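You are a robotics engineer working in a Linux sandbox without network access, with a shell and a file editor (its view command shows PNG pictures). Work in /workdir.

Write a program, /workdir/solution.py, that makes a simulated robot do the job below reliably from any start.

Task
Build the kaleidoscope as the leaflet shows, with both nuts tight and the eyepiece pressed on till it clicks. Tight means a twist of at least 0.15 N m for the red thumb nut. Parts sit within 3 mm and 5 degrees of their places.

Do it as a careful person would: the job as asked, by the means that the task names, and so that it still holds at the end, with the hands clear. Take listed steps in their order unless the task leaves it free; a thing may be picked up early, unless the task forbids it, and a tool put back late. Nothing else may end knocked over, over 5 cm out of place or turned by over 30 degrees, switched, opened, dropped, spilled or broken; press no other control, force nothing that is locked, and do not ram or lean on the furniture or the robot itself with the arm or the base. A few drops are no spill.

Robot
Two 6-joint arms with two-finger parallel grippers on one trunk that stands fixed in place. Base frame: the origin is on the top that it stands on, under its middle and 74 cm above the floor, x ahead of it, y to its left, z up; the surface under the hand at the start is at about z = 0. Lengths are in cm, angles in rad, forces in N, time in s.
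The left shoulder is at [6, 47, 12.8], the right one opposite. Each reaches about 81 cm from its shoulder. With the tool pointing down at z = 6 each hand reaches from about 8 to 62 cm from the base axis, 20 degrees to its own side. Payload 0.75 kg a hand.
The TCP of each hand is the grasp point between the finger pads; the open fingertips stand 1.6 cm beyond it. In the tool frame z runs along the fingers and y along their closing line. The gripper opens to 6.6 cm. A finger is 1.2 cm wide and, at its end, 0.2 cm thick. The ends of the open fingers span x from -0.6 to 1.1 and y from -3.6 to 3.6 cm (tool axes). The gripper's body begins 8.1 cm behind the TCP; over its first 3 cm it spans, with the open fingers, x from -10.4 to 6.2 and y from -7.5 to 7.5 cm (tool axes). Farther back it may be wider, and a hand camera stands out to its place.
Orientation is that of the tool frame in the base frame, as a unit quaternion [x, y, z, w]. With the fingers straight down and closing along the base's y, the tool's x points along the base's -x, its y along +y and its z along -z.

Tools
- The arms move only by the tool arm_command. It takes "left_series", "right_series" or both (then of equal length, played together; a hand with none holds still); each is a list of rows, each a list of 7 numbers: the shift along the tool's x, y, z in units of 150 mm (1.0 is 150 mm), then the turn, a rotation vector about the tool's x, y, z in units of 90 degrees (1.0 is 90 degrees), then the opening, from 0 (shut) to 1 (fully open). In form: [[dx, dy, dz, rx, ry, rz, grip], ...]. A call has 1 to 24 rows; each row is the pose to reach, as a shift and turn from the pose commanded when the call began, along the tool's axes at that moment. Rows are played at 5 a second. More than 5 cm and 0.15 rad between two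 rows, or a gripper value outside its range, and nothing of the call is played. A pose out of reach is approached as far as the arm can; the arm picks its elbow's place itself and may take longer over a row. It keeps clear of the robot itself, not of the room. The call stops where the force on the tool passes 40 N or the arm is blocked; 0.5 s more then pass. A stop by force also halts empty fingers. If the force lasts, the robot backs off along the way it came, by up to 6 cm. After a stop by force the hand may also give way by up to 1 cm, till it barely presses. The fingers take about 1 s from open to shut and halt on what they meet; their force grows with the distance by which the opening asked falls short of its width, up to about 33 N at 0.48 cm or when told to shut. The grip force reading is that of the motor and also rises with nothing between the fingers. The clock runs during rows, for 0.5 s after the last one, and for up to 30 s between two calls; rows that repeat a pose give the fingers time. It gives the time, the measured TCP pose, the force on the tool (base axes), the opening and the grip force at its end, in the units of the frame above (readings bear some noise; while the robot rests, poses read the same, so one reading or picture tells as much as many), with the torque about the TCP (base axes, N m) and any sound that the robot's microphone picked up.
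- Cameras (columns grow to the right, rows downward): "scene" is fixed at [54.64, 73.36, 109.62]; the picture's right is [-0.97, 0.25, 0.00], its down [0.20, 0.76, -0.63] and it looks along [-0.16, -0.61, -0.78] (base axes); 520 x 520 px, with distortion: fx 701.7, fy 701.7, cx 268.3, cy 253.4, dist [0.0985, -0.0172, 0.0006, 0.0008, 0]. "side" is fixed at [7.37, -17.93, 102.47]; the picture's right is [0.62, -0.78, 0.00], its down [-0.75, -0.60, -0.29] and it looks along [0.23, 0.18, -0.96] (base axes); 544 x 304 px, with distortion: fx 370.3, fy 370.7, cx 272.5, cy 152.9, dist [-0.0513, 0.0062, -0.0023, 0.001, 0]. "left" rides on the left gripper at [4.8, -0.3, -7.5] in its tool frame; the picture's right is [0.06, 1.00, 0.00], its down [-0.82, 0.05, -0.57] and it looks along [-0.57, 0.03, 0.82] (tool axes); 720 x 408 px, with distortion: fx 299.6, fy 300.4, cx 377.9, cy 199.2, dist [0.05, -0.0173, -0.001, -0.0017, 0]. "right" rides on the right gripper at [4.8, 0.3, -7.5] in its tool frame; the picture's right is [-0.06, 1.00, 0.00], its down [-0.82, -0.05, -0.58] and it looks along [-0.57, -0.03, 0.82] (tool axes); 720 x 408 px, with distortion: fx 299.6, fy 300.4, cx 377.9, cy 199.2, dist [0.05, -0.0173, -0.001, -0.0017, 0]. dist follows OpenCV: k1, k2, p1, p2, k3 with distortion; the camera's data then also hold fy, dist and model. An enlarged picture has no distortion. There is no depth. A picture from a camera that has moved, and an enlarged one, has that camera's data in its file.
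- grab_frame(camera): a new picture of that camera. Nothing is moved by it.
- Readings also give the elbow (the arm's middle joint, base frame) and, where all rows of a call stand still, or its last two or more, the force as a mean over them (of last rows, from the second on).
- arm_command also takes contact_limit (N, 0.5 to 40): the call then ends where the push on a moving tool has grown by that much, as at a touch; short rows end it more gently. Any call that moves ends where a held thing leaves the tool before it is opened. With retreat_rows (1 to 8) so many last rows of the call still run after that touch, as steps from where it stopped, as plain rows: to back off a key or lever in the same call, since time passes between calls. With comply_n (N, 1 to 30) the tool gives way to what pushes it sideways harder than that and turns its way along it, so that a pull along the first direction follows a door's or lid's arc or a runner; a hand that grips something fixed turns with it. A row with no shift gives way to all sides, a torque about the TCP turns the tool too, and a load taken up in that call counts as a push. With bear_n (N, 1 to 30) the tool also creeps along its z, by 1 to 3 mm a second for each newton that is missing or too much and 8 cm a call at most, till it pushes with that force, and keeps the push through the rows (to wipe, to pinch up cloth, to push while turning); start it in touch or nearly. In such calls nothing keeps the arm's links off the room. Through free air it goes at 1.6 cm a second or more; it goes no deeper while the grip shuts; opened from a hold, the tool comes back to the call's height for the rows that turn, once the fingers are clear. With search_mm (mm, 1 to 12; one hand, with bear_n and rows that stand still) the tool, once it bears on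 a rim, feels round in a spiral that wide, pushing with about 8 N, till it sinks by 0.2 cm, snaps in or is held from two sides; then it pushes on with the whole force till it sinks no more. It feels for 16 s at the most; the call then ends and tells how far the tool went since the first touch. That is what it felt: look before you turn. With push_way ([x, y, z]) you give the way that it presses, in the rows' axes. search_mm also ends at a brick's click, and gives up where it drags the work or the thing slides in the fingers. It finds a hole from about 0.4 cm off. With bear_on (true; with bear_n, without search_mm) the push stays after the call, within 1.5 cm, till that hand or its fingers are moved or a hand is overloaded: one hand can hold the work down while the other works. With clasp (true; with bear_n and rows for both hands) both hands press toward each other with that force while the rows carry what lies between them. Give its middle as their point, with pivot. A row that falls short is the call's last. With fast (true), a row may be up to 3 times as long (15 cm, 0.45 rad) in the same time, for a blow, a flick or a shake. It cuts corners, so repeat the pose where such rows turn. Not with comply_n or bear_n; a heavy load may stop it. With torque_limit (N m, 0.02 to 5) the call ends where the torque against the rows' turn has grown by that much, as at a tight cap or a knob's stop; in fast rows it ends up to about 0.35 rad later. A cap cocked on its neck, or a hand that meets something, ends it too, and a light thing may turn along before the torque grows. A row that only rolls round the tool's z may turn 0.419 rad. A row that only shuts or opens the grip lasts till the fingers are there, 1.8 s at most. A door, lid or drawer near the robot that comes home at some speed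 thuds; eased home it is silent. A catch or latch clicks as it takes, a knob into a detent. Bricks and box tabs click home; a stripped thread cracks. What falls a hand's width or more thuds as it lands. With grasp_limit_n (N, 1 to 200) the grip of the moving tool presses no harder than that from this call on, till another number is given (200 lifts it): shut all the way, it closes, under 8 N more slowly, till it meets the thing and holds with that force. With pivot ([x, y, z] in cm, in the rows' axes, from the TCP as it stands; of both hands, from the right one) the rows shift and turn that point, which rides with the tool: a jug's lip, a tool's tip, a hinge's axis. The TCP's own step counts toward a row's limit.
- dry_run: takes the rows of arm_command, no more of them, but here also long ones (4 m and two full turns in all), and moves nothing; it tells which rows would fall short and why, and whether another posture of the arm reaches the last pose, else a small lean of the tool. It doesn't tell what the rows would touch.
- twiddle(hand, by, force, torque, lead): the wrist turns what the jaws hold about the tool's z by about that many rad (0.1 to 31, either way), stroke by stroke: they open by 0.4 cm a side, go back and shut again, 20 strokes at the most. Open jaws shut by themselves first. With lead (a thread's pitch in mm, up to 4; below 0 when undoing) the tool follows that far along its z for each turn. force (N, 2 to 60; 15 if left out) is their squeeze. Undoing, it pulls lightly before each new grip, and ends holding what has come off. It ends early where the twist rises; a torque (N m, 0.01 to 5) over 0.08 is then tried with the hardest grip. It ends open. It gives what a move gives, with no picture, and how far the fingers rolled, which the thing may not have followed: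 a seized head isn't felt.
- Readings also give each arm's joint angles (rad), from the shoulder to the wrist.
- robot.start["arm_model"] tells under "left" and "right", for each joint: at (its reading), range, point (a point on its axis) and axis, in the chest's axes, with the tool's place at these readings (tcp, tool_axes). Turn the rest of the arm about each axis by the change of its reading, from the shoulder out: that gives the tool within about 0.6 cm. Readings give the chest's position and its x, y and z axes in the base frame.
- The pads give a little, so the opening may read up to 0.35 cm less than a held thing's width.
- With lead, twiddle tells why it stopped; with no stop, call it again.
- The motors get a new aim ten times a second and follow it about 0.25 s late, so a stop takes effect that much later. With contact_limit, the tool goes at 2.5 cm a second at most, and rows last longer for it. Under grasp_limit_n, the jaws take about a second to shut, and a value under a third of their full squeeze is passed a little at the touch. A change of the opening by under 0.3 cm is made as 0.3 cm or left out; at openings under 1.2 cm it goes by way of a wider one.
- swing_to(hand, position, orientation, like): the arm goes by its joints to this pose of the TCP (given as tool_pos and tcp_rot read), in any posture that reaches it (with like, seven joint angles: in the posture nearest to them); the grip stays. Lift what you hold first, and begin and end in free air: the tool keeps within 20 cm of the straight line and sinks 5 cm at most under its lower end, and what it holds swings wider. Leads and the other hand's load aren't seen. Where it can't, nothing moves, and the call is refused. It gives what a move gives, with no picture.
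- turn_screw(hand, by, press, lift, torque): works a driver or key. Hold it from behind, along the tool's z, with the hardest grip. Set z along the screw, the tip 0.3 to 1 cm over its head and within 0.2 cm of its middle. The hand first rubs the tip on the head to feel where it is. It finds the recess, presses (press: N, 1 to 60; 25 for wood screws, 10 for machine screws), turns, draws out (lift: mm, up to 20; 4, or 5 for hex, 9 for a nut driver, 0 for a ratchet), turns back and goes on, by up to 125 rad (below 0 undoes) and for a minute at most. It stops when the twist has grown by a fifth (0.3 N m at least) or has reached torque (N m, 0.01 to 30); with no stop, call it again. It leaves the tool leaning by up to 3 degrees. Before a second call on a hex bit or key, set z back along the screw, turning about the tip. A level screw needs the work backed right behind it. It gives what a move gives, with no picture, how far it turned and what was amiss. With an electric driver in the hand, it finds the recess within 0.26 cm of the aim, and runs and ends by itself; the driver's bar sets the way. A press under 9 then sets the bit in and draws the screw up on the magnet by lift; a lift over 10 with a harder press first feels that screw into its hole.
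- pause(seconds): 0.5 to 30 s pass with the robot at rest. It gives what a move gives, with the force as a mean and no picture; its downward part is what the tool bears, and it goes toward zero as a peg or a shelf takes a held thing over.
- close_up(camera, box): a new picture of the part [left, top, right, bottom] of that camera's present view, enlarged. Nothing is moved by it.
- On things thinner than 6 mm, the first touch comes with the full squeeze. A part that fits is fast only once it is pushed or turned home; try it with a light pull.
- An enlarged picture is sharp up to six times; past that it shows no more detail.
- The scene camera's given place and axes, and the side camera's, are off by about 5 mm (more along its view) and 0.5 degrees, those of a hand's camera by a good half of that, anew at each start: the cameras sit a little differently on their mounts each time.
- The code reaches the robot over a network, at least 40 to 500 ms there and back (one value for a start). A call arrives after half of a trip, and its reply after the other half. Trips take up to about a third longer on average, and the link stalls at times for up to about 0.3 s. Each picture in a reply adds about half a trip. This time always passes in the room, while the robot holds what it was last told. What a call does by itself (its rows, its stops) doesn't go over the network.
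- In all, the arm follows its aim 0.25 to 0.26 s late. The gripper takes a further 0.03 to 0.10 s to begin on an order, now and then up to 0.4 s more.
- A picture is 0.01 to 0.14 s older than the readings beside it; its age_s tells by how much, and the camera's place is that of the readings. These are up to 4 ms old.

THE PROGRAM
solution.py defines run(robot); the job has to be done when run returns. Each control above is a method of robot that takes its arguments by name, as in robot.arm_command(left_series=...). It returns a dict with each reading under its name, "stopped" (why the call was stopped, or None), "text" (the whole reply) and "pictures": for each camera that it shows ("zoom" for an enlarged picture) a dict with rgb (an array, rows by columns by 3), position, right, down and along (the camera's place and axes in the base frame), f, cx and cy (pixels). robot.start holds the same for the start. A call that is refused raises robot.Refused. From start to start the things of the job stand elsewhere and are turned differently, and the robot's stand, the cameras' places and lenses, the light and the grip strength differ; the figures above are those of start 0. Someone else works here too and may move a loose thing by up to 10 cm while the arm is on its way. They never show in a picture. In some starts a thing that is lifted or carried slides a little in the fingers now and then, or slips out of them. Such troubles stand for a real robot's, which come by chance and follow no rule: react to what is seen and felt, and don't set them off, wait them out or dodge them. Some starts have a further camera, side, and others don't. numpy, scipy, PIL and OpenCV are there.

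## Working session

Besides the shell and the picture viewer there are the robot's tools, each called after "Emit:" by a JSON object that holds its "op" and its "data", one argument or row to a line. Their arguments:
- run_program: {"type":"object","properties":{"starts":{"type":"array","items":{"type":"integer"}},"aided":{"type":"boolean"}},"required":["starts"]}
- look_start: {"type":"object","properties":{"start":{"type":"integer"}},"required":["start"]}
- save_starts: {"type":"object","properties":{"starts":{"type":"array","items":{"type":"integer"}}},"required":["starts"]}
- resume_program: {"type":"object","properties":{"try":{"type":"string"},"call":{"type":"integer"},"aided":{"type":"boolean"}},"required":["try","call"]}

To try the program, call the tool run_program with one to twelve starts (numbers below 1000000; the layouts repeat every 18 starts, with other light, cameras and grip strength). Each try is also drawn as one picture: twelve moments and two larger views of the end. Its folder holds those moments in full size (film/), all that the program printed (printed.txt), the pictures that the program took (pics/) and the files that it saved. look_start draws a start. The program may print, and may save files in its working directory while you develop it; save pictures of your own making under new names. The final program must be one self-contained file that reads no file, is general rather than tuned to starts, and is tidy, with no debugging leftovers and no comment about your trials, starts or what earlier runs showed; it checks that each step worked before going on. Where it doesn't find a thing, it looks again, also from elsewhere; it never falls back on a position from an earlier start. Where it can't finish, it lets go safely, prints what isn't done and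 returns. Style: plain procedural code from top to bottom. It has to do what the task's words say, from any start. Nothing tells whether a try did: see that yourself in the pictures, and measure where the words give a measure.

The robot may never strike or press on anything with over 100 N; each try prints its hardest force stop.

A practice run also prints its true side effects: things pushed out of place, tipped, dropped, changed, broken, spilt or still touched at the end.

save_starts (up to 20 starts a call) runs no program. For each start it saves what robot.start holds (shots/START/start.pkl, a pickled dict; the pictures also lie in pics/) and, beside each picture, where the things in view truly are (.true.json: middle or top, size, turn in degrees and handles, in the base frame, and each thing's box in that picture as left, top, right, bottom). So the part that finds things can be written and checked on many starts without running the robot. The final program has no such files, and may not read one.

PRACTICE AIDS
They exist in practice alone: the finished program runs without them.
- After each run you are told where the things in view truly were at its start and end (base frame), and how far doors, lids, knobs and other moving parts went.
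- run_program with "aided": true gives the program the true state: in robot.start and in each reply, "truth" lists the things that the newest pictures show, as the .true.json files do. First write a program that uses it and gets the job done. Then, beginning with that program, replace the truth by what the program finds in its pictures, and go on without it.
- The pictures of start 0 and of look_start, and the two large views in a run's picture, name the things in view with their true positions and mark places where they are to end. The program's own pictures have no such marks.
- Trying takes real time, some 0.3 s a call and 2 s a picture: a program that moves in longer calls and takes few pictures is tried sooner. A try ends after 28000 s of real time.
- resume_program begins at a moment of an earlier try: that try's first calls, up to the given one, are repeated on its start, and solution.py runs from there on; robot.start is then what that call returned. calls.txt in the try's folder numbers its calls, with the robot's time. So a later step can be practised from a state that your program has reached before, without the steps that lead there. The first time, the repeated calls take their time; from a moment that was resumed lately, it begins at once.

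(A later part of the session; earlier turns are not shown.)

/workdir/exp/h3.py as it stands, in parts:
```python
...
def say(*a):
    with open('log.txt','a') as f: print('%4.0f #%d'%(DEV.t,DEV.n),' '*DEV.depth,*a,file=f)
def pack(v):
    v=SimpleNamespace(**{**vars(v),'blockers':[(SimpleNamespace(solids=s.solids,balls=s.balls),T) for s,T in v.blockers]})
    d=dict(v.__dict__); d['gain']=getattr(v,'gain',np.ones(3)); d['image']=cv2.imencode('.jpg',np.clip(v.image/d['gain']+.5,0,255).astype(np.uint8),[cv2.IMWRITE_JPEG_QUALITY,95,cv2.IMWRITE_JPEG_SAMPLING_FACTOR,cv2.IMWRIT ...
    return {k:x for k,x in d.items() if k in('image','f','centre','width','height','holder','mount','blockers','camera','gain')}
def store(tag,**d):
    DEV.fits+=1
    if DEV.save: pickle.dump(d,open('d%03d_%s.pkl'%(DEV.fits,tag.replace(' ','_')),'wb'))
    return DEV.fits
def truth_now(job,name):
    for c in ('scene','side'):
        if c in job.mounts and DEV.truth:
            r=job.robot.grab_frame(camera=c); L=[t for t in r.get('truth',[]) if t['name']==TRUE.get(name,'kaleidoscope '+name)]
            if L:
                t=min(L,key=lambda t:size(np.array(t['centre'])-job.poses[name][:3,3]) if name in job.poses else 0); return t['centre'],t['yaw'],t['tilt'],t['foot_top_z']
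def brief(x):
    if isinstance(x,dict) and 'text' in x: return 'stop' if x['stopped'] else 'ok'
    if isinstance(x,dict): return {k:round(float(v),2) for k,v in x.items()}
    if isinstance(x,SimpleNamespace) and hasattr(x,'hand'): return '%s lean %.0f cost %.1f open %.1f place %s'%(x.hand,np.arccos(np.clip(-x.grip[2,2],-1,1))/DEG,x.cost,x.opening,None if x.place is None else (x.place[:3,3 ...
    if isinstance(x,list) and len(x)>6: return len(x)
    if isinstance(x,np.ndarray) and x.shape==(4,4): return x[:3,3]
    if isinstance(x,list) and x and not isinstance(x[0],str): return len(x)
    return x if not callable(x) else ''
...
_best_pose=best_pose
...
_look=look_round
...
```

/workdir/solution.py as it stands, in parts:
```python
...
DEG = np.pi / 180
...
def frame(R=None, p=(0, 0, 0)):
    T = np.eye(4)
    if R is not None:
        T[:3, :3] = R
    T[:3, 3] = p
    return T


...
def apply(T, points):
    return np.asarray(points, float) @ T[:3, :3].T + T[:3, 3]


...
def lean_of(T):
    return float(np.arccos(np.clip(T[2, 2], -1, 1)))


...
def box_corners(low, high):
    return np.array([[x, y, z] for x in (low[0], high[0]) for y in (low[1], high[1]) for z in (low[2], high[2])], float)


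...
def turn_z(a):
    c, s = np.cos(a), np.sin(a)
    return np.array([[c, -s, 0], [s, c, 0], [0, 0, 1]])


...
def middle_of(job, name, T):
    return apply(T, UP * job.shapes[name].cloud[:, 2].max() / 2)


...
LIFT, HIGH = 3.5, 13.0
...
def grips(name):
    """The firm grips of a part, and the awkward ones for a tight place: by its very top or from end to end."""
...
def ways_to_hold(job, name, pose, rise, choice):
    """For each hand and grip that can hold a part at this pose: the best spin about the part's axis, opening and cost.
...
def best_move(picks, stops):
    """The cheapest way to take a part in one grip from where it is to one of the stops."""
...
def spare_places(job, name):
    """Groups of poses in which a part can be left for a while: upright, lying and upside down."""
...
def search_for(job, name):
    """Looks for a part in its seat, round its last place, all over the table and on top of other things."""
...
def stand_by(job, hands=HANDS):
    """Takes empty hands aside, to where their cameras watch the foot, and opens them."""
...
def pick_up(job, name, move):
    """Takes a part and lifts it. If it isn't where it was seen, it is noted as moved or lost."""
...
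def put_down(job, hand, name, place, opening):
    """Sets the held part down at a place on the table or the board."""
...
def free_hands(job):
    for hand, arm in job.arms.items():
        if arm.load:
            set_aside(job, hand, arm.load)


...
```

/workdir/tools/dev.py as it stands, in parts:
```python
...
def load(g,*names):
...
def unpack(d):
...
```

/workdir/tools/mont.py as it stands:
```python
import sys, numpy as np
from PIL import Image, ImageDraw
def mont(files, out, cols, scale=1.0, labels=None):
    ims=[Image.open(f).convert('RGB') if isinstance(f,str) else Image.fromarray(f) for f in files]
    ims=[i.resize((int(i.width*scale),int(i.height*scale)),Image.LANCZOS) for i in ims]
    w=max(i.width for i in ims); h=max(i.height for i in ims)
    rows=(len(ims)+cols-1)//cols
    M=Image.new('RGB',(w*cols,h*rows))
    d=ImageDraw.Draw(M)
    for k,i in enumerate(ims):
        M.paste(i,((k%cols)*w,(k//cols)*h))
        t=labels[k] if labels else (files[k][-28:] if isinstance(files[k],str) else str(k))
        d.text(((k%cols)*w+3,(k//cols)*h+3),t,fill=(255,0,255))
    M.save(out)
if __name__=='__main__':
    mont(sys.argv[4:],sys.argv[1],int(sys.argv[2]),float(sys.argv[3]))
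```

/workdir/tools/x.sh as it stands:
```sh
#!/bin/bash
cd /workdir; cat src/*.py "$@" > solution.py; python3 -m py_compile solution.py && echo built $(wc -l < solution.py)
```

```bash
cd /workdir && sed -n 1174,1424p solution.py; head -40 exp/e34.py | cut -c1-260
```

```text
def points_of(job, name):
    return apply(job.poses[name], job.shapes[name].cloud)


def ground_at(job, points, margin=0.0):
    on_board = (np.abs(apply(inv(job.poses["board"]), points)[..., :2]) < np.array([25, 30]) + margin).all(-1)
    return np.where(on_board, BOARD_TOP, 0.0)


def obstacles(job, hand, name=None, pose=None):
    """Points on all that this hand has to keep clear of, with the part called name at the given pose."""
    poses = {**job.poses, name: pose}
    arm, neighbour = job.arms[hand], job.arms[other(hand)]
    bodies = [(job.shapes[n], poses[n]) for n in poses if n in job.shapes and (n != arm.load or n == name)]
    bodies += arm_bodies(neighbour, neighbour.joints, neighbour.gap) + [TRUNK]
    round_stand = [ring_points(11.5, z, 45, arm.shoulder[:2]) for z in np.arange(0.5, 24, 1.6)]
    return cKDTree(np.vstack([apply(T, shape.cloud) for shape, T in bodies] + round_stand))


def clearances(job, tree, shape, T, enough, floor=0.0):
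    """How far, up to enough, each solid of a body is from obstacles, ground, floor and a wall behind the board."""
    rooms, back, wall = [], inv(T), job.poses["board"][0] @ [25, 0, 0, 1]
    for solid in shape.solids:
        corners = apply(T, solid.corners)
        room = min(enough, wall - corners[:, 0].max())
        if corners[:, 2].min() - enough < max(BOARD_TOP, floor):
            room = min(room, (corners[:, 2] - np.maximum(ground_at(job, corners, 0.4), floor)).min())
        near = tree.query_ball_point(apply(T, solid.middle), solid.radius + enough, return_sorted=False)
        if near:
            room = min(room, (apply(back, tree.data[near]) @ solid.planes[:, :3].T + solid.planes[:, 3]).max(1).min())
        rooms.append(room)
    return np.array(rooms)


def room_at(job, hand, tree, q, enough, floor=0.0):
    arm = job.arms[hand]
    if joint_room(arm, q) < 0.06 or q[4] < 0.12:
        return -np.inf
    T = true_pose(arm, q)
    room = clearances(job, tree, hand_shape(round(max(arm.gap, arm.opening), 1)), T, enough, floor).min()
    return min(room, clearances(job, tree, job.shapes[arm.load], T @ arm.load_pose, enough).min()) if arm.load else room


def raised(arm, T, shift):
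    q = readings_for(arm, shifted(T, shift))
    return q + max(0.25 - q[2], 0) * np.array([0, -0.5, 1, 0, -0.5, 0])


def travel(job, hand, goal, margin=1.6):
    """Goes to a pose by a free way: low with a load, else over all that may stand unseen. Tells if it got there."""
    arm = job.arms[hand]
    regain_command(job, hand)
    tree, first, last = obstacles(job, hand), arm.joints, readings_for(arm, goal)
    near_first, near_last = (room_at(job, hand, tree, q, margin) - 0.3 for q in (first, last))
    shifts = ((0, 0, 0), (0, 0, 3), (0, 0, 7), (0, 0, 12), (0, 0, 18), (6, 0, 13), (-7, 0, 13))
    rises = sorted(product(shifts, shifts, (0, 0.25, 0.6)),
                   key=lambda r: np.abs(r[0]).sum() + 0.8 * np.abs(r[1]).sum() + 30 * r[2])
    far_and_empty = not arm.load and size((goal - job.poses[hand])[:2, 3]) > 4
    wishes = [(margin, HIGH)] * far_and_empty + [(margin, 0), (margin / 2.5, 0)]
    for (wanted, floor), (rise, descent, arch) in product(wishes, rises):
        a, b = raised(arm, job.poses[hand], rise), raised(arm, goal, descent)
        if max(any(rise) * np.abs(a - first).max(), any(descent) * np.abs(b - last).max()) > 1.2:
            continue
        top = (a + b) / 2 - [0, arch, 0, 0, 0, 0]
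        across = joint_line(a, top) + joint_line(top, b) if arch else joint_line(a, b)
        up = joint_line(first, a) + [a] if any(rise) else []
        down = [b] + joint_line(b, last) if any(descent) else []
        legs = (([a] + across[::-1], wanted, floor), (up, near_first, 0), (down, near_last, 0))
        if all(room_at(job, hand, tree, q, wanted, low) >= min(needed, wanted)
               for leg, needed, low in legs for q in leg):
            return not follow(job, hand, up + across + down)["stopped"] and apart(job.poses[hand], goal) < 3
    return False


# ---------------------------------------------------------------- choosing grips

def new_grip(pose, width, cost, spares=(1.7, 0.8), least=0.15):
    """The tool's pose in a part's frame, the width gripped, the spare openings and the least room for a finger."""
    return SimpleNamespace(pose=pose, width=width, cost=cost, spares=spares, least=least)


def grips(name):
    """The firm grips of a part, and the awkward ones for a tight place: by its very top or from end to end."""
    spec, firm, awkward = PARTS[name], [], []
    leans = range(-45, 46, 15) if "wheel" in name or name == "arm" else range(-150, 151, 15)
    for side, lean in product((0, 180) if name == "arm" else (0,), leans):
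        R = tool_turn(side * DEG, lean * DEG)
        T = frame(R, [spec.hold_x, 0, spec.holds[abs(lean) > 90]] - R @ PAD)
        firm.append(new_grip(T, spec.width, abs(lean) / 60))
        if lean % 90 == 0:
            awkward.append(new_grip(T @ frame(None, -UP * 0.25), spec.width, 4, (0.8, 0.3), 0))
        if lean == 0 and name in SMALL:
            awkward += [new_grip(T @ frame(None, [x, 0, spec.holds[0] - 1.85]), spec.width, 4, (0.3,), -0.08)
                        for x in (-0.45, 0.45)]
    if name in SMALL and name != "eyepiece":
        for sign in (-1, 1):
            R = np.array([[0, 0, 1], [sign, 0, 0], [0, sign, 0]])
            awkward.append(new_grip(frame(R, UP * 0.9 - R @ PAD), 1.85, 2))
    return firm, awkward


def presses(height):
    """How the lowest edges of the fingertips can stand at this height on a part's axis, in the form of its grips."""
    result = []
    for lean in range(-45, 46, 15):
        R = tool_turn(0, lean * DEG)
        T = frame(R, UP * height - R @ [0.4 + 0.5 * np.sign(lean), 0, TIP])
        result.append(new_grip(T, 2.0, abs(lean) / 20, (0,)))
    return result


def crowding(job, tree, grip, opening, stations):
    """The cost of what is near the hand at these poses; the fingers may come nearer than the rest of it."""
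    shape = hand_shape(opening)
    fingers = np.isin(np.arange(len(shape.solids)), (0, 2))
    rooms = np.full(len(fingers), 1.5)
    for T in stations:
        rooms = np.minimum(rooms, clearances(job, tree, shape, T, 1.5))
        if (rooms < np.where(fingers, grip.least, 0.25)).any():
            return np.inf
    of_fingers = 0.25 * np.maximum(1 / (rooms + 0.15 - grip.least) - 1.6, 0)
    return np.where(fingers, of_fingers, 1 / rooms.clip(0.2) - 1 / 1.5).sum()


def ways_to_hold(job, name, pose, rise, choice):
    """For each hand and grip that can hold a part at this pose: the best spin about the part's axis, opening and cost.

    The more tries with this part have failed, the more chance has a say, so that the next try differs.
    """
    ways = {}
    for hand, arm in job.arms.items():
        tree = obstacles(job, hand, name, pose)
        for k, grip in enumerate(choice):
            options, chance = [], job.rng.uniform(0, 0.4 * job.failures)
            for spin in [0.0] if name == "arm" else np.arange(24) * 15 * DEG:
                T = pose @ frame(turn_z(spin)) @ grip.pose
                cameras = apply(T, [[6.2, 0, -7], [-9.8, 0, -9.8]])
                if T[2, 2] < 0.05 and abs(T[2, 1]) < 0.6 and cameras[:, 2].min() > 0.5:
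                    stations = [T, T @ BACK, shifted(T, UP * rise)]
                    postures = [joints_for(arm, S) for S in stations]
                    if np.ptp(postures, axis=0).max() < 1:
                        low_over_table = any(point[2] < 4 and ground_at(job, point) == 0 for point in cameras)
                        cost = max(strain(arm, q) for q in postures) + 2 * abs(T[2, 1]) + 2 * low_over_table
                        cost += chance + job.rng.uniform(0, 0.4 * job.failures)
                        stations += [shifted(T, UP * rise * share) for share in (0.25, 0.6)]
                        options += [(cost + 0.7 * n, spin, spare, stations) for n, spare in enumerate(grip.spares)]
            best = np.inf
            for cost, spin, spare, stations in sorted(options, key=lambda option: option[0]):
                if cost < best - 0.2:
                    opening = min(round(grip.width + spare, 1), FULL_GAP)
                    cost += crowding(job, tree, grip, opening, stations)
                    if cost < best:
                        best, ways[hand, k] = cost, SimpleNamespace(cost=cost, spin=spin, opening=opening, grip=grip)
    return ways


def way_as_held(job, hand, pose, rise):
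    """How a hand can have its load at this pose, as it holds it now; None if it can't or the load has slipped out."""
    arm = job.arms[hand]
    held = new_grip(inv(arm.load_pose), arm.load_width, 0, least=0)
    return ways_to_hold(job, arm.load, pose, rise, [held]).get((hand, 0)) if grips_it(job, hand) else None


def best_move(picks, stops):
    """The cheapest way to take a part in one grip from where it is to one of the stops."""
    moves = [SimpleNamespace(cost=pick.cost + pick.grip.cost + stop.ways[key].cost + stop.to_go, hand=key[0],
                             place=stop.place, grip=frame(turn_z(pick.spin)) @ pick.grip.pose,
                             spin=stop.ways[key].spin - pick.spin, width=pick.grip.width, opening=pick.opening,
                             release=max(stop.ways[key].opening, pick.grip.width + 0.8))
             for stop in stops for key, pick in picks.items() if key in stop.ways]
    return min(moves, key=lambda move: move.cost, default=None)


def free_spots(job, name, count):
    """Level places for a part, on the board or before it, clear of all else and handy for both arms."""
    cells = grid([30, 0, 0], [20, 30], 2.0).reshape(-1, 3)
    cells = cells[np.abs(apply(inv(job.poses["board"]), cells)[:, 1]) < 26]
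    radius = np.linalg.norm(job.shapes[name].cloud[:, :2], axis=1).max()
    radius = max(radius, job.shapes[name].cloud[:, 2].max() / 2) + 1.5
    cells[:, 2] = ground_at(job, cells, radius)
    cells = cells[cells[:, 2] == ground_at(job, cells, -radius)]
    things = np.vstack([points_of(job, n) for n in job.poses if n in job.shapes and n != name] + [TRUNK[0].cloud])
    room = cKDTree(things[things[:, 2] < 14, :2]).query(cells[:, :2])[0] - radius
    farthest = np.max([np.linalg.norm((cells - arm.shoulder)[:, :2], axis=1) for arm in job.arms.values()], axis=0)
    merit = np.where(room > 0, np.minimum(room, 6) - 0.4 * np.maximum(farthest - 54, 0) + cells[:, 2], -np.inf)
    spots = []
    while len(spots) < count and merit.max() > -np.inf:
        spots.append(cells[merit.argmax()])
        merit[np.linalg.norm(cells - spots[-1], axis=1) < 10] = -np.inf
    return spots


def spare_places(job, name):
    """Groups of poses in which a part can be left for a while: upright, lying and upside down."""
    spots, cloud = free_spots(job, name, 5), job.shapes[name].cloud
    radius, height = np.linalg.norm(cloud[:, :2], axis=1).max(), cloud[:, 2].max()
    upright = [frame(turn_z(k * np.pi / 2), spot) for spot in spots for k in range(4 if name == "arm" else 1)]
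    lying = [[frame(turn_z(k * np.pi / 4) @ turn_y(np.pi / 2), spot + UP * radius) @ frame(None, -UP * height / 2)
              for k in range(8)] for spot in spots[:3]]
    upside_down = [frame(turn_y(np.pi), spot + UP * height) for spot in spots]
    return [upright] if "wheel" in name or name == "arm" else [upright, *lying, upside_down]


def seat_of(job, name):
    return job.poses[PARTS[name].host] @ PARTS[name].seat


def lift_for(job, name):
    """How far a part has to go straight up to come free."""
    x, y, height = (inv(seat_of(job, name)) @ job.poses[name])[:3, 3]
    return max(LIFT, PARTS[name].entry + 1.7 - height) if np.hypot(x, y) < 1 else LIFT


def plan_move(job, name, tight=False):
    """A part's next move: to its seat if one grip does that, else to a place from where it can be taken further."""
    spec, (firm, awkward) = PARTS[name], grips(name)
    choice = firm + awkward * tight
    picks = ways_to_hold(job, name, job.poses[name], lift_for(job, name), choice)
    puts = ways_to_hold(job, name, shifted(seat_of(job, name), UP * spec.short), spec.entry + 1.5, firm)
    stops = [SimpleNamespace(place=None, ways=puts, to_go=0.0)]
    move = best_move(picks, stops)
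    if picks and puts and (not move or move.cost > 6):
        for places in spare_places(job, name):
            for place in places:
                ways = ways_to_hold(job, name, place, LIFT, choice)
                onward = best_move(ways, stops)
                if onward:
                    stops.append(SimpleNamespace(place=place, ways=ways, to_go=onward.cost + 1))
            move = best_move(picks, stops)
            if move and move.cost < 10:
                break
    return move if move or tight else plan_move(job, name, True)


# ---------------------------------------------------------------- looking round

MIDDLE, TABLE = np.array([30.0, -5.0, 0.0]), (38, 60)


def clear_the_view(job, attempt):
    """Takes the hands up and aside, differently at each attempt, and measures where their cameras sit."""
    for hand, arm in job.arms.items():
        regain_command(job, hand)
        side, arm.opening = np.sign(arm.shoulder[1]), FULL_GAP
        position = [27 - 4 * attempt, (40 - 8 * attempt) * side, 27 + 3 * attempt]
        goal = frame(tool_turn(-side * (1 - 0.15 * attempt)), position)
        follow(job, hand, joint_line(arm.joints, readings_for(arm, goal)))
        fit_mount(job, hand)


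def viewpoints(job, hand, targets, margin):

_sd=screw_down
def screw_down(job,name):
    if name=='post nut' and not getattr(DEV,'skewed',0):
        DEV.skewed=1; seat=PARTS['arm'].seat; a=(4 if int(job.poses['foot'][0,3]*10)%2 else -4)*DEG
        PARTS['arm'].seat=frame(None,[6.8,0,0])@frame(turn_z(a))@frame(None,[-6.8,0,0])@seat
        stand_by(job); straighten_arm(job,'right'); PARTS['arm'].seat=seat; stand_by(job)
    return _sd(job,name)
_ds=do_step
def do_step(job,name):
    if name=='tube': say('END arm',arm_truth(job)); return False
    return _ds(job,name)
```

```bash
cd /workdir && cat > exp/e40.py <<'EOF'

def snap(job,name,times):
    cube=box_corners([-1]*3,[1]*3)
    for _ in range(times):
        T=job.poses.pop(name); middle=middle_of(job,name,T)
        radius=np.linalg.norm(apply(T,job.shapes[name].cloud)-middle,axis=1).max()+0.3
        V=_look(job,middle+0.7*cube,2,middle+radius*cube)
        job.poses[name]=T; t=truth_now(job,name); job.poses.pop(name)
        n=store('flip_'+name,views=[pack(v) for v in V],poses=dict(job.poses),T=T,truth=t,name=name)
        r=_best_pose(job,V,name,T); job.poses[name]=T
        say('SNAP d%d'%n,name,'meant %.0f'%(lean_of(T)/DEG),'got %.0f score %.2f'%(lean_of(r[0])/DEG,r[1]),'truth',t)
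def turn_over(job,name,times=3):
    firm,awk=grips(name)
    for _ in range(4):
        if name not in job.poses and not search_for(job,name): return False
        if lean_of(job.poses[name])>2.8: return True
        stand_by(job); groups=spare_places(job,name); places=list(groups[-1]); k=int(job.rng.integers(len(places)))
        picks=ways_to_hold(job,name,job.poses[name],LIFT,firm)
        stops=[SimpleNamespace(place=p,ways=ways_to_hold(job,name,p,LIFT,firm),to_go=0.5*((i+k)%len(places))) for i,p in enumerate(places)]
        move=best_move(picks,stops)
        if not move:
            for g in groups[1:-1]:
                for p in g:
                    w=ways_to_hold(job,name,p,LIFT,firm); o=best_move(w,stops[:len(places)])
                    if o: stops.append(SimpleNamespace(place=p,ways=w,to_go=o.cost+1))
                move=best_move(picks,stops)
                if move: break
        say('TURN',name,brief(move))
        if not move: return False
        if pick_up(job,name,move): put_down(job,move.hand,name,move.place@frame(turn_z(move.spin)),move.release)
        free_hands(job)
        if name in job.poses: snap(job,name,times if lean_of(job.poses[name])>2.8 else min(times,1))
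    return False
EOF
cat > exp/e41.py <<'EOF'
def do_step(job,name):
    for n in ('axle nut','mirror','eyepiece','post nut'): say('TURNED',n,turn_over(job,n))
    return False
EOF
tools/x.sh exp/h3.py exp/e40.py exp/e41.py; cp /tmp/solution_final_v1.py exp/final_v1.py.txt
```

```text
built 2168
```

Emit:
{"op": "run_program", "data": {
  "starts": [913,3,28,43],
  "aided": true
}}

```text
start 913: the program ran to its end; ended at 997 s after 526 calls; force stops 0; side effects: none; picture: runs/039_start913/film.png
truly, at the start (base frame, cm): kaleidoscope foot middle [31.0, 1.0, 6.8], turned -90.0 degrees; round mirror middle [42.8, -0.2, 2.0], turned 73.0 degrees; black spacer middle [18.1, 14.2, 1.9], turned 46.0 degrees; blue glass wheel middle [33.5, 20.0, 2.0], turned -90.0 degrees; orange glass wheel middle [25.0, -18.0, 2.0], turned -90.0 degrees; wooden arm middle [42.0, -12.0, 1.7], turned -90.0 degrees; brass tube middle [24.4, -40.2, 2.0], turned -9.0 degrees; mirror prism middle [42.5, 9.0, 6.9], turned -90.0 degrees; red thumb nut middle [19.5, -7.3, 1.9], turned -150.0 degrees; red thumb nut middle [15.4, 8.5, 1.2], turned -89.0 degrees; black eyepiece middle [43.2, 29.5, 2.2], turned -86.0 degrees; kaleidoscope board middle [42.5, 1.0, 1.6], turned -90.0 degrees; kaleidoscope leaflet middle [57.2, 1.0, 14.3], turned -90.0 degrees; blue glass block middle [30.8, 37.7, 1.1], turned -100.0 degrees; white glass block middle [39.8, 38.3, 1.1], turned -105.0 degrees; blue glass block middle [22.5, 37.8, 1.1], turned 75.0 degrees
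truly, at the end (base frame, cm): 
Not done: spacer, mirror, blue wheel, orange wheel, axle nut, arm, post nut, tube, prism, eyepiece.

start 3: the program ran to its end; ended at 849 s after 429 calls; force stops 0; side effects: none; picture: runs/039_start3/film.png
truly, at the start (base frame, cm): kaleidoscope foot middle [36.0, -9.6, 6.8], turned -90.0 degrees; round mirror middle [23.6, 19.4, 2.0], turned -46.0 degrees; black spacer middle [25.2, 13.8, 1.9], turned -113.0 degrees; blue glass wheel middle [38.6, 9.4, 2.0], turned -90.0 degrees; orange glass wheel middle [29.9, -28.6, 2.0], turned -90.0 degrees; wooden arm middle [47.1, -18.3, 1.7], turned 92.0 degrees; brass tube middle [36.2, -39.4, 6.4], turned 27.0 degrees; mirror prism middle [47.5, -1.7, 6.9], turned -90.0 degrees; red thumb nut middle [27.1, 8.0, 1.9], turned -136.0 degrees; red thumb nut middle [44.5, -34.2, 1.9], turned -148.0 degrees; black eyepiece middle [31.6, 19.1, 2.2], turned 170.0 degrees; kaleidoscope board middle [47.5, -9.7, 1.6], turned -90.0 degrees; blue glass block middle [35.8, 27.7, 1.1], turned -100.0 degrees; blue glass block middle [27.5, 27.8, 1.1], turned 75.0 degrees; white glass block middle [44.8, 28.3, 1.1], turned -105.0 degrees; kaleidoscope leaflet middle [62.2, -9.8, 14.3], turned -90.0 degrees
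truly, at the end (base frame, cm): kaleidoscope foot middle [36.0, -9.6, 6.8], turned -90.0 degrees; round mirror middle [28.1, 6.2, 2.0], turned 168.0 degrees; black spacer middle [25.2, 13.8, 1.9], turned -113.0 degrees; blue glass wheel middle [38.6, 9.4, 2.0], turned -90.0 degrees; orange glass wheel middle [29.9, -28.6, 2.0], turned -90.0 degrees; wooden arm middle [47.1, -18.3, 1.7], turned 92.0 degrees; brass tube middle [36.2, -39.4, 6.4], turned 27.0 degrees; mirror prism middle [47.5, -1.7, 6.9], turned -90.0 degrees; red thumb nut middle [13.9, -6.0, 0.9], turned 164.0 degrees; red thumb nut middle [44.5, -34.2, 1.9], turned -148.0 degrees; black eyepiece middle [13.8, 6.2, 1.2], turned 75.0 degrees; blue glass block middle [27.5, 27.8, 1.1], turned 75.0 degrees; blue glass block middle [35.8, 27.7, 1.1], turned -100.0 degrees; white glass block middle [44.8, 28.3, 1.1], turned -105.0 degrees; blue glass block middle [35.6, 38.5, 1.1], turned -30.0 degrees; green glass block middle [27.2, 39.3, 1.1], turned -15.0 degrees
Not done: spacer, mirror, blue wheel, orange wheel, axle nut, arm, post nut, tube, prism, eyepiece.

start 28: the program ran to its end; ended at 1145 s after 504 calls; force stops 0; side effects: none; picture: runs/039_start28/film.png
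truly, at the start (base frame, cm): kaleidoscope foot middle [28.0, -1.0, 6.8], turned -87.0 degrees; round mirror middle [37.9, 2.4, 2.0], turned 84.0 degrees; black spacer middle [39.8, 12.6, 1.9], turned -150.0 degrees; blue glass wheel middle [29.5, 18.1, 2.0], turned -87.0 degrees; orange glass wheel middle [17.2, -26.3, 2.0], turned -157.0 degrees; wooden arm middle [39.7, -13.4, 1.7], turned -87.0 degrees; brass tube middle [44.3, -26.1, 6.4], turned -54.0 degrees; mirror prism middle [39.1, 7.6, 6.9], turned -87.0 degrees; red thumb nut middle [40.6, 18.3, 1.9], turned 94.0 degrees; red thumb nut middle [31.7, -28.3, 1.9], turned -153.0 degrees; black eyepiece middle [43.4, 27.9, 2.2], turned -156.0 degrees; kaleidoscope board middle [39.5, -0.4, 1.6], turned -87.0 degrees; kaleidoscope leaflet middle [54.2, 0.5, 14.3], turned -87.0 degrees; blue glass block middle [30.8, 37.7, 1.1], turned -100.0 degrees; white glass block middle [39.8, 38.3, 1.1], turned -105.0 degrees; blue glass block middle [22.5, 37.8, 1.1], turned 75.0 degrees
truly, at the end (base frame, cm): kaleidoscope foot middle [28.0, -1.0, 6.8], turned -87.0 degrees; round mirror middle [18.9, 11.9, 2.0], turned -110.0 degrees; black spacer middle [39.8, 12.6, 1.9], turned -150.0 degrees; blue glass wheel middle [29.5, 18.1, 2.0], turned -87.0 degrees; orange glass wheel middle [17.2, -26.3, 2.0], turned -157.0 degrees; wooden arm middle [39.7, -13.4, 1.7], turned -87.0 degrees; brass tube middle [44.3, -26.1, 6.4], turned -54.0 degrees; mirror prism middle [39.1, 7.6, 6.9], turned -87.0 degrees; red thumb nut middle [16.8, 18.1, 1.9], turned -105.0 degrees; red thumb nut middle [18.6, -4.3, 1.9], turned 146.0 degrees; black eyepiece middle [28.7, -18.3, 2.2], turned 161.0 degrees; blue glass block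 middle [22.5, 37.8, 1.1], turned 75.0 degrees; blue glass block middle [30.8, 37.7, 1.1], turned -100.0 degrees; white glass block middle [39.8, 38.3, 1.1], turned -105.0 degrees; green glass block middle [22.2, 49.3, 1.1], turned -15.0 degrees; blue glass block middle [30.6, 48.5, 1.1], turned -30.0 degrees
Not done: spacer, mirror, blue wheel, orange wheel, axle nut, arm, post nut, tube, prism, eyepiece.

start 43: the program ran to its end; ended at 953 s after 494 calls; force stops 0; side effects: none; picture: runs/039_start43/film.png
truly, at the start (base frame, cm): kaleidoscope foot middle [29.9, -5.6, 6.8], turned 116.0 degrees; round mirror middle [48.8, 8.8, 2.0], turned 86.0 degrees; black spacer middle [46.8, 20.7, 1.9], turned -2.0 degrees; blue glass wheel middle [36.9, 13.4, 2.0], turned -5.0 degrees; orange glass wheel middle [31.4, -30.4, 2.0], turned 4.0 degrees; wooden arm middle [46.7, -17.0, 1.7], turned -90.0 degrees; brass tube middle [50.5, -46.3, 2.0], turned 1.0 degrees; mirror prism middle [47.3, 4.0, 6.9], turned -90.0 degrees; red thumb nut middle [37.3, 24.1, 1.9], turned -86.0 degrees; red thumb nut middle [25.3, 10.7, 1.9], turned 116.0 degrees; black eyepiece middle [27.2, 24.9, 2.2], turned 92.0 degrees; blue glass block middle [35.8, 32.7, 1.1], turned -100.0 degrees; blue glass block middle [27.5, 32.8, 1.1], turned 75.0 degrees; kaleidoscope board middle [47.2, -4.0, 1.6], turned -90.0 degrees; white glass block middle [44.8, 33.3, 1.1], turned -105.0 degrees; kaleidoscope leaflet middle [61.9, -4.1, 14.3], turned -90.0 degrees
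truly, at the end (base frame, cm): 
Not done: spacer, mirror, blue wheel, orange wheel, axle nut, arm, post nut, tube, prism, eyepiece.
```

```bash
cd /workdir && for s in 913 3 28 43; do echo "== $s"; grep -h "SNAP\|TURN\|LOSE\|   !" runs/039_start$s/log.txt | sed 's/  */ /g' | cut -c1-150; done; tail -3 runs/039_start913/log.txt | cut -c1-200; tail -2 runs/039_start913/calls.txt
```

```text
== 913
 355 #167 TURN axle nut left lean 90 cost 12.6 open 4.1 place (array([14.64, 2.64, 1.2 ]), 90)
 406 #193 SNAP d14 axle nut meant 90 got 89 score 0.66 truth ([14.0, 1.8, 1.2], -45.0, 90, [-0.3, 2.6])
 406 #193 TURN axle nut left lean 135 cost 8.8 open 4.1 place (array([10. , 22. , 1.8]), 180)
 455 #221 SNAP d17 axle nut meant 180 got 2 score 0.69 truth None
 476 #233 SNAP d18 axle nut meant 180 got 2 score 0.68 truth None
 494 #244 SNAP d19 axle nut meant 180 got 2 score 0.68 truth None
 494 #244 TURNED axle nut True
 494 #244 TURN mirror right lean 45 cost 15.4 open 5.5 place (array([13.33, 4.67, 1.9 ]), 90)
 547 #272 SNAP d22 mirror meant 90 got 90 score 0.76 truth None
 547 #272 TURN mirror left lean 135 cost 8.3 open 5.5 place (array([14. , 4. , 1.9]), 180)
 598 #301 SNAP d25 mirror meant 179 got 180 score 0.80 truth None
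 618 #314 SNAP d26 mirror meant 179 got 180 score 0.79 truth None
 639 #327 SNAP d27 mirror meant 179 got 180 score 0.81 truth None
 639 #327 TURNED mirror True
 639 #327 TURN eyepiece left lean 45 cost 11.6 open 6.0 place (array([ 9.19, -12.81, 2.15]), 90)
 698 #359 SNAP d30 eyepiece meant 90 got 90 score 0.84 truth None
 698 #359 TURN eyepiece right lean 135 cost 6.9 open 6.0 place (array([ 10. , -12. , 2.3]), 180)
 751 #387 SNAP d33 eyepiece meant 180 got 180 score 0.82 truth None
 775 #401 SNAP d34 eyepiece meant 180 got 180 score 0.81 truth None
 798 #415 SNAP d35 eyepiece meant 180 got 180 score 0.84 truth None
 798 #415 TURNED eyepiece True
 798 #415 TURN post nut left lean 45 cost 15.7 open 4.1 place (array([10.64, 11.36, 1.2 ]), 90)
 855 #445 SNAP d38 post nut meant 0 got 0 score 0.79 truth None
 855 #445 TURN post nut left lean 45 cost 15.0 open 4.1 place (array([10.64, 11.36, 1.2 ]), 90)
 913 #474 SNAP d41 post nut meant 91 got 90 score 0.71 truth None
 913 #474 TURN post nut left lean 135 cost 8.9 open 4.1 place (array([12. , -4. , 1.8]), 180)
 959 #502 SNAP d44 post nut meant 179 got 1 score 0.69 truth None
 977 #514 SNAP d45 post nut meant 179 got 1 score 0.68 truth None
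 996 #526 SNAP d46 post nut meant 179 got 1 score 0.68 truth None
 996 #526 TURNED post nut True
== 3
 341 #164 TURN axle nut left lean 45 cost 14.0 open 4.1 place (array([13.36, -6.64, 1.2 ]), 90)
 348 #167 LOSE axle nut [27.08 7.74 1.07] truth ([27.2, 3.7, 1.9], -133.0, 0, [1.0, 2.8])
 399 #193 TURN axle nut left lean 45 cost 15.0 open 4.1 place (array([13.36, -6.64, 1.2 ]), 90)
 452 #220 SNAP d17 axle nut meant 90 got 90 score 0.66 truth ([14.1, -5.9, 1.2], 135.0, 90, [-0.3, 2.6])
 452 #220 TURN axle nut right lean 135 cost 10.1 open 4.1 place (array([14. , -6. , 1.8]), 180)
 507 #247 SNAP d20 axle nut meant 179 got 0 score 0.70 truth ([13.9, -6.0, 0.9], 164.0, 180, [0.0, 1.8])
 526 #258 SNAP d21 axle nut meant 179 got 2 score 0.70 truth ([13.9, -6.0, 0.9], 164.0, 180, [0.0, 1.8])
 547 #269 SNAP d22 axle nut meant 179 got 1 score 0.70 truth ([13.9, -6.0, 0.9], 164.0, 180, [0.0, 1.8])
 547 #269 TURNED axle nut True
 547 #269 TURN mirror left lean 30 cost 11.2 open 5.5 place (array([14.67, 5.33, 1.9 ]), 90)
 600 #297 SNAP d25 mirror meant 91 got 90 score 0.71 truth ([14.4, 6.5, 1.9], 45.0, 90, [-0.6, 4.5])
 600 #297 TURN mirror right lean 135 cost 5.5 open 5.5 place (array([28. , 6. , 2.9]), 180)
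 652 #323 SNAP d28 mirror meant 180 got 0 score 0.70 truth ([28.1, 6.2, 2.0], 168.0, 180, [1.0, 2.9])
 674 #335 SNAP d29 mirror meant 180 got 0 score 0.70 truth ([28.1, 6.2, 2.0], 168.0, 180, [1.0, 2.9])
 692 #346 SNAP d30 mirror meant 180 got 0 score 0.71 truth ([28.1, 6.2, 2.0], 168.0, 180, [1.0, 2.9])
 692 #346 TURNED mirror True
 692 #346 TURN eyepiece right lean 45 cost 12.0 open 6.0 place (array([13.19, 6.81, 2.15]), 90)
 749 #375 SNAP d33 eyepiece meant 90 got 90 score 0.79 truth ([13.9, 5.9, 2.2], 45.0, 90, [-0.5, 4.8])
 749 #375 TURN eyepiece left lean 135 cost 6.8 open 6.0 place (array([14. , 6. , 2.3]), 180)
 806 #404 SNAP d36 eyepiece meant 179 got 180 score 0.85 truth ([13.8, 6.2, 1.2], 75.0, 180, [0.0, 2.3])
 828 #417 SNAP d37 eyepiece meant 179 got 180 score 0.85 truth ([13.8, 6.2, 1.2], 75.0, 180, [0.0, 2.3])
 849 #429 SNAP d38 eyepiece meant 179 got 180 score 0.84 truth ([13.8, 6.2, 1.2], 75.0, 180, [0.0, 2.3])
 849 #429 TURNED eyepiece True
 849 #429 TURN post nut None
 849 #429 TURNED post nut False
== 28
 401 #169 TURN axle nut left lean 45 cost 12.7 open 4.1 place (array([10.64, 9.36, 1.2 ]), 90)
 468 #198 SNAP d14 axle nut meant 90 got 90 score 0.70 truth ([11.2, 10.2, 1.2], 45.0, 90, [-0.1, 2.6])
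 468 #198 TURN axle nut left lean 135 cost 7.7 open 4.1 place (array([16. , 18. , 2.8]), 180)
 526 #224 SNAP d17 axle nut meant 180 got 2 score 0.69 truth ([16.8, 18.1, 1.9], -105.0, 180, [1.0, 2.8])
 551 #236 SNAP d18 axle nut meant 180 got 2 score 0.69 truth ([16.8, 18.1, 1.9], -105.0, 180, [1.0, 2.8])
 575 #248 SNAP d19 axle nut meant 180 got 2 score 0.68 truth ([16.8, 18.1, 1.9], -105.0, 180, [1.0, 2.8])
 575 #248 TURNED axle nut True
 575 #248 TURN mirror right lean 30 cost 12.7 open 4.6 place (array([ 10.67, -11.33, 1.9 ]), 90)
 650 #284 SNAP d22 mirror meant 91 got 90 score 0.77 truth ([10.7, -12.0, 1.9], 136.0, 90, [-0.4, 4.2])
 650 #284 TURN mirror left lean 135 cost 4.7 open 5.5 place (array([18. , 12. , 2.9]), 180)
 712 #313 SNAP d25 mirror meant 180 got 0 score 0.70 truth ([18.9, 11.9, 2.0], -110.0, 180, [1.0, 2.9])
 737 #325 SNAP d26 mirror meant 180 got 0 score 0.70 truth ([18.9, 11.9, 2.0], -110.0, 180, [1.0, 2.9])
 764 #338 SNAP d27 mirror meant 180 got 180 score 0.84 truth ([18.9, 11.9, 2.0], -110.0, 180, [1.0, 2.9])
 764 #338 TURNED mirror True
 764 #338 TURN eyepiece left lean 45 cost 11.0 open 6.0 place (array([ 9.19, -12.81, 2.15]), 90)
 820 #364 SNAP d30 eyepiece meant 90 got 90 score 0.82 truth ([10.8, -12.2, 2.2], -45.0, 90, [-0.6, 4.9])
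 820 #364 TURN eyepiece right lean 120 cost 6.0 open 6.0 place (array([ 28. , -18. , 3.3]), 180)
 892 #395 SNAP d33 eyepiece meant 179 got 180 score 0.80 truth ([28.7, -18.3, 2.2], 161.0, 180, [1.0, 3.3])
 921 #408 SNAP d34 eyepiece meant 179 got 180 score 0.78 truth ([28.7, -18.3, 2.2], 161.0, 180, [1.0, 3.3])
 946 #420 SNAP d35 eyepiece meant 179 got 180 score 0.79 truth ([28.7, -18.3, 2.2], 161.0, 180, [1.0, 3.3])
 946 #420 TURNED eyepiece True
 946 #420 TURN post nut right lean 45 cost 12.6 open 4.1 place (array([ 9.36, -10.64, 1.2 ]), 90)
1011 #448 SNAP d38 post nut meant 91 got 91 score 0.67 truth ([10.8, -10.5, 1.2], -44.0, 90, [-0.2, 2.6])
1011 #448 TURN post nut right lean 120 cost 9.7 open 4.1 place (array([18. , -4. , 2.8]), 180)
1075 #475 SNAP d41 post nut meant 179 got 0 score 0.71 truth ([18.6, -4.3, 1.9], 146.0, 180, [1.0, 2.8])
1108 #489 SNAP d42 post nut meant 179 got 1 score 0.72 truth ([18.6, -4.3, 1.9], 146.0, 180, [1.0, 2.8])
1144 #504 SNAP d43 post nut meant 179 got 0 score 0.71 truth ([18.6, -4.3, 1.9], 146.0, 180, [1.0, 2.8])
1144 #504 TURNED post nut True
== 43
 331 #162 TURN axle nut left lean 60 cost 17.1 open 4.1 place (array([11.36, -6.64, 1.2 ]), 90)
 359 #178 ! arm_command ['stopped in row 19 (left hand): the held thing left the tool; the commanded pose is now the measured one']
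 362 #181 LOSE axle nut [11.29 -6.73 3.8 ] truth ([16.2, 2.4, 0.9], 45.0, 180, [0.0, 1.8])
 421 #212 TURN axle nut left lean 45 cost 18.2 open 4.1 place (array([10.9, 16. , 1.2]), 90)
 459 #229 SNAP d17 axle nut meant 1 got 175 score 0.63 truth ([16.2, 2.4, 0.9], 45.0, 180, [0.0, 1.8])
 459 #229 TURN axle nut None
 459 #229 TURNED axle nut False
 459 #229 TURN mirror left lean 45 cost 15.5 open 5.5 place (array([11.33, -8.67, 1.9 ]), 90)
 522 #258 SNAP d20 mirror meant 90 got 90 score 0.78 truth ([11.6, -7.7, 1.9], 133.0, 90, [-0.8, 4.6])
 522 #258 TURN mirror right lean 150 cost 7.2 open 5.5 place (array([ 10. , -18. , 1.9]), 180)
 582 #291 SNAP d23 mirror meant 179 got 180 score 0.84 truth None
 604 #304 SNAP d24 mirror meant 179 got 0 score 0.70 truth None
 631 #318 SNAP d25 mirror meant 179 got 0 score 0.70 truth None
 631 #318 TURNED mirror True
 631 #318 TURN eyepiece left lean 60 cost 15.0 open 6.0 place (array([14. , -9.15, 2.15]), 90)
 694 #355 SNAP d29 eyepiece meant 90 got 90 score 0.83 truth None
 694 #355 TURN eyepiece right lean 135 cost 8.4 open 6.0 place (array([40. , 0. , 3.3]), 180)
 754 #387 SNAP d32 eyepiece meant 180 got 180 score 0.81 truth None
 778 #400 SNAP d33 eyepiece meant 180 got 180 score 0.80 truth None
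 800 #413 SNAP d34 eyepiece meant 180 got 180 score 0.81 truth None
 800 #413 TURNED eyepiece True
 800 #413 TURN post nut left lean 45 cost 14.7 open 4.1 place (array([10.64, 9.36, 1.2 ]), 90)
 858 #441 SNAP d37 post nut meant 91 got 90 score 0.70 truth None
 858 #441 TURN post nut left lean 120 cost 8.5 open 4.1 place (array([26. , 10. , 2.8]), 180)
 913 #470 SNAP d40 post nut meant 180 got 0 score 0.70 truth None
 932 #482 SNAP d41 post nut meant 180 got 0 score 0.71 truth None
 953 #494 SNAP d42 post nut meant 180 got 0 score 0.72 truth None
 953 #494 TURNED post nut True
 977 #514  SNAP d45 post nut meant 179 got 1 score 0.68 truth None
 996 #526  SNAP d46 post nut meant 179 got 1 score 0.68 truth None
 996 #526  TURNED post nut True
525 996.6 s grab_frame
526 996.8 s grab_frame
```

```bash
cd /workdir && cat > tools/fl.py <<'EOF'
from dev import *
import numpy as np, cv2, re
G={}; load(G,'')
def cases(pat='039*',names=None):
    for r in sorted(glob.glob('/workdir/runs/'+pat)):
        for f in sorted(glob.glob(r+'/d*_flip_*.pkl')):
            d=pickle.load(open(f,'rb'))
            if names and not any(n in d['name'] for n in names): continue
            d['views']=[unpack(v) for v in d['views']]; d['tag']=r.split('start')[1]+':'+f.split('/')[-1][:4]
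            d['lean']=d['truth'][2] if d['truth'] else round(G['lean_of'](d['T'])/G['DEG']/90)*90
            yield d
def crop(v,p,rad,S=200):
    c=G['apply'](G['inv'](v.mount),p); px=G['project'](v,c); r=rad*v.f/c[2]
    M=np.array([[S/2/r,0,S/2-px[0]*S/2/r],[0,S/2/r,S/2-px[1]*S/2/r]])
    return cv2.warpAffine(np.clip(v.image,0,255).astype(np.uint8),M,(S,S),flags=cv2.INTER_CUBIC)[...,::-1]
if __name__=='__main__':
    rows=[];seen=set()
    for d in cases():
        key=(d['tag'].split(':')[0],d['name'].split()[-1])
        if d['lean']==180 and key not in seen and key[0] in ('913','3','28') and (key[1]!='eyepiece' or key[0]=='3'):
            seen.add(key); job=G['SimpleNamespace'](shapes=G['all_shapes']())
            ims=[crop(v,G['middle_of'](job,d['name'],d['T']),3.0 if 'nut' not in d['name'] else 2,230) for v in d['views']][:6]
            rows.append(np.hstack(ims+[np.zeros((230,230,3),np.uint8)]*(6-len(ims))))
    cv2.imwrite('/workdir/view/m.png',np.vstack(rows))
EOF
cd tools && ../py fl.py && echo ok
```

```text
python3.13: can't open file '/workdir/fl.py': [Errno 2] No such file or directory
```

```bash
cd /workdir && ./py tools/fl.py && echo ok
```

```text
ok
```

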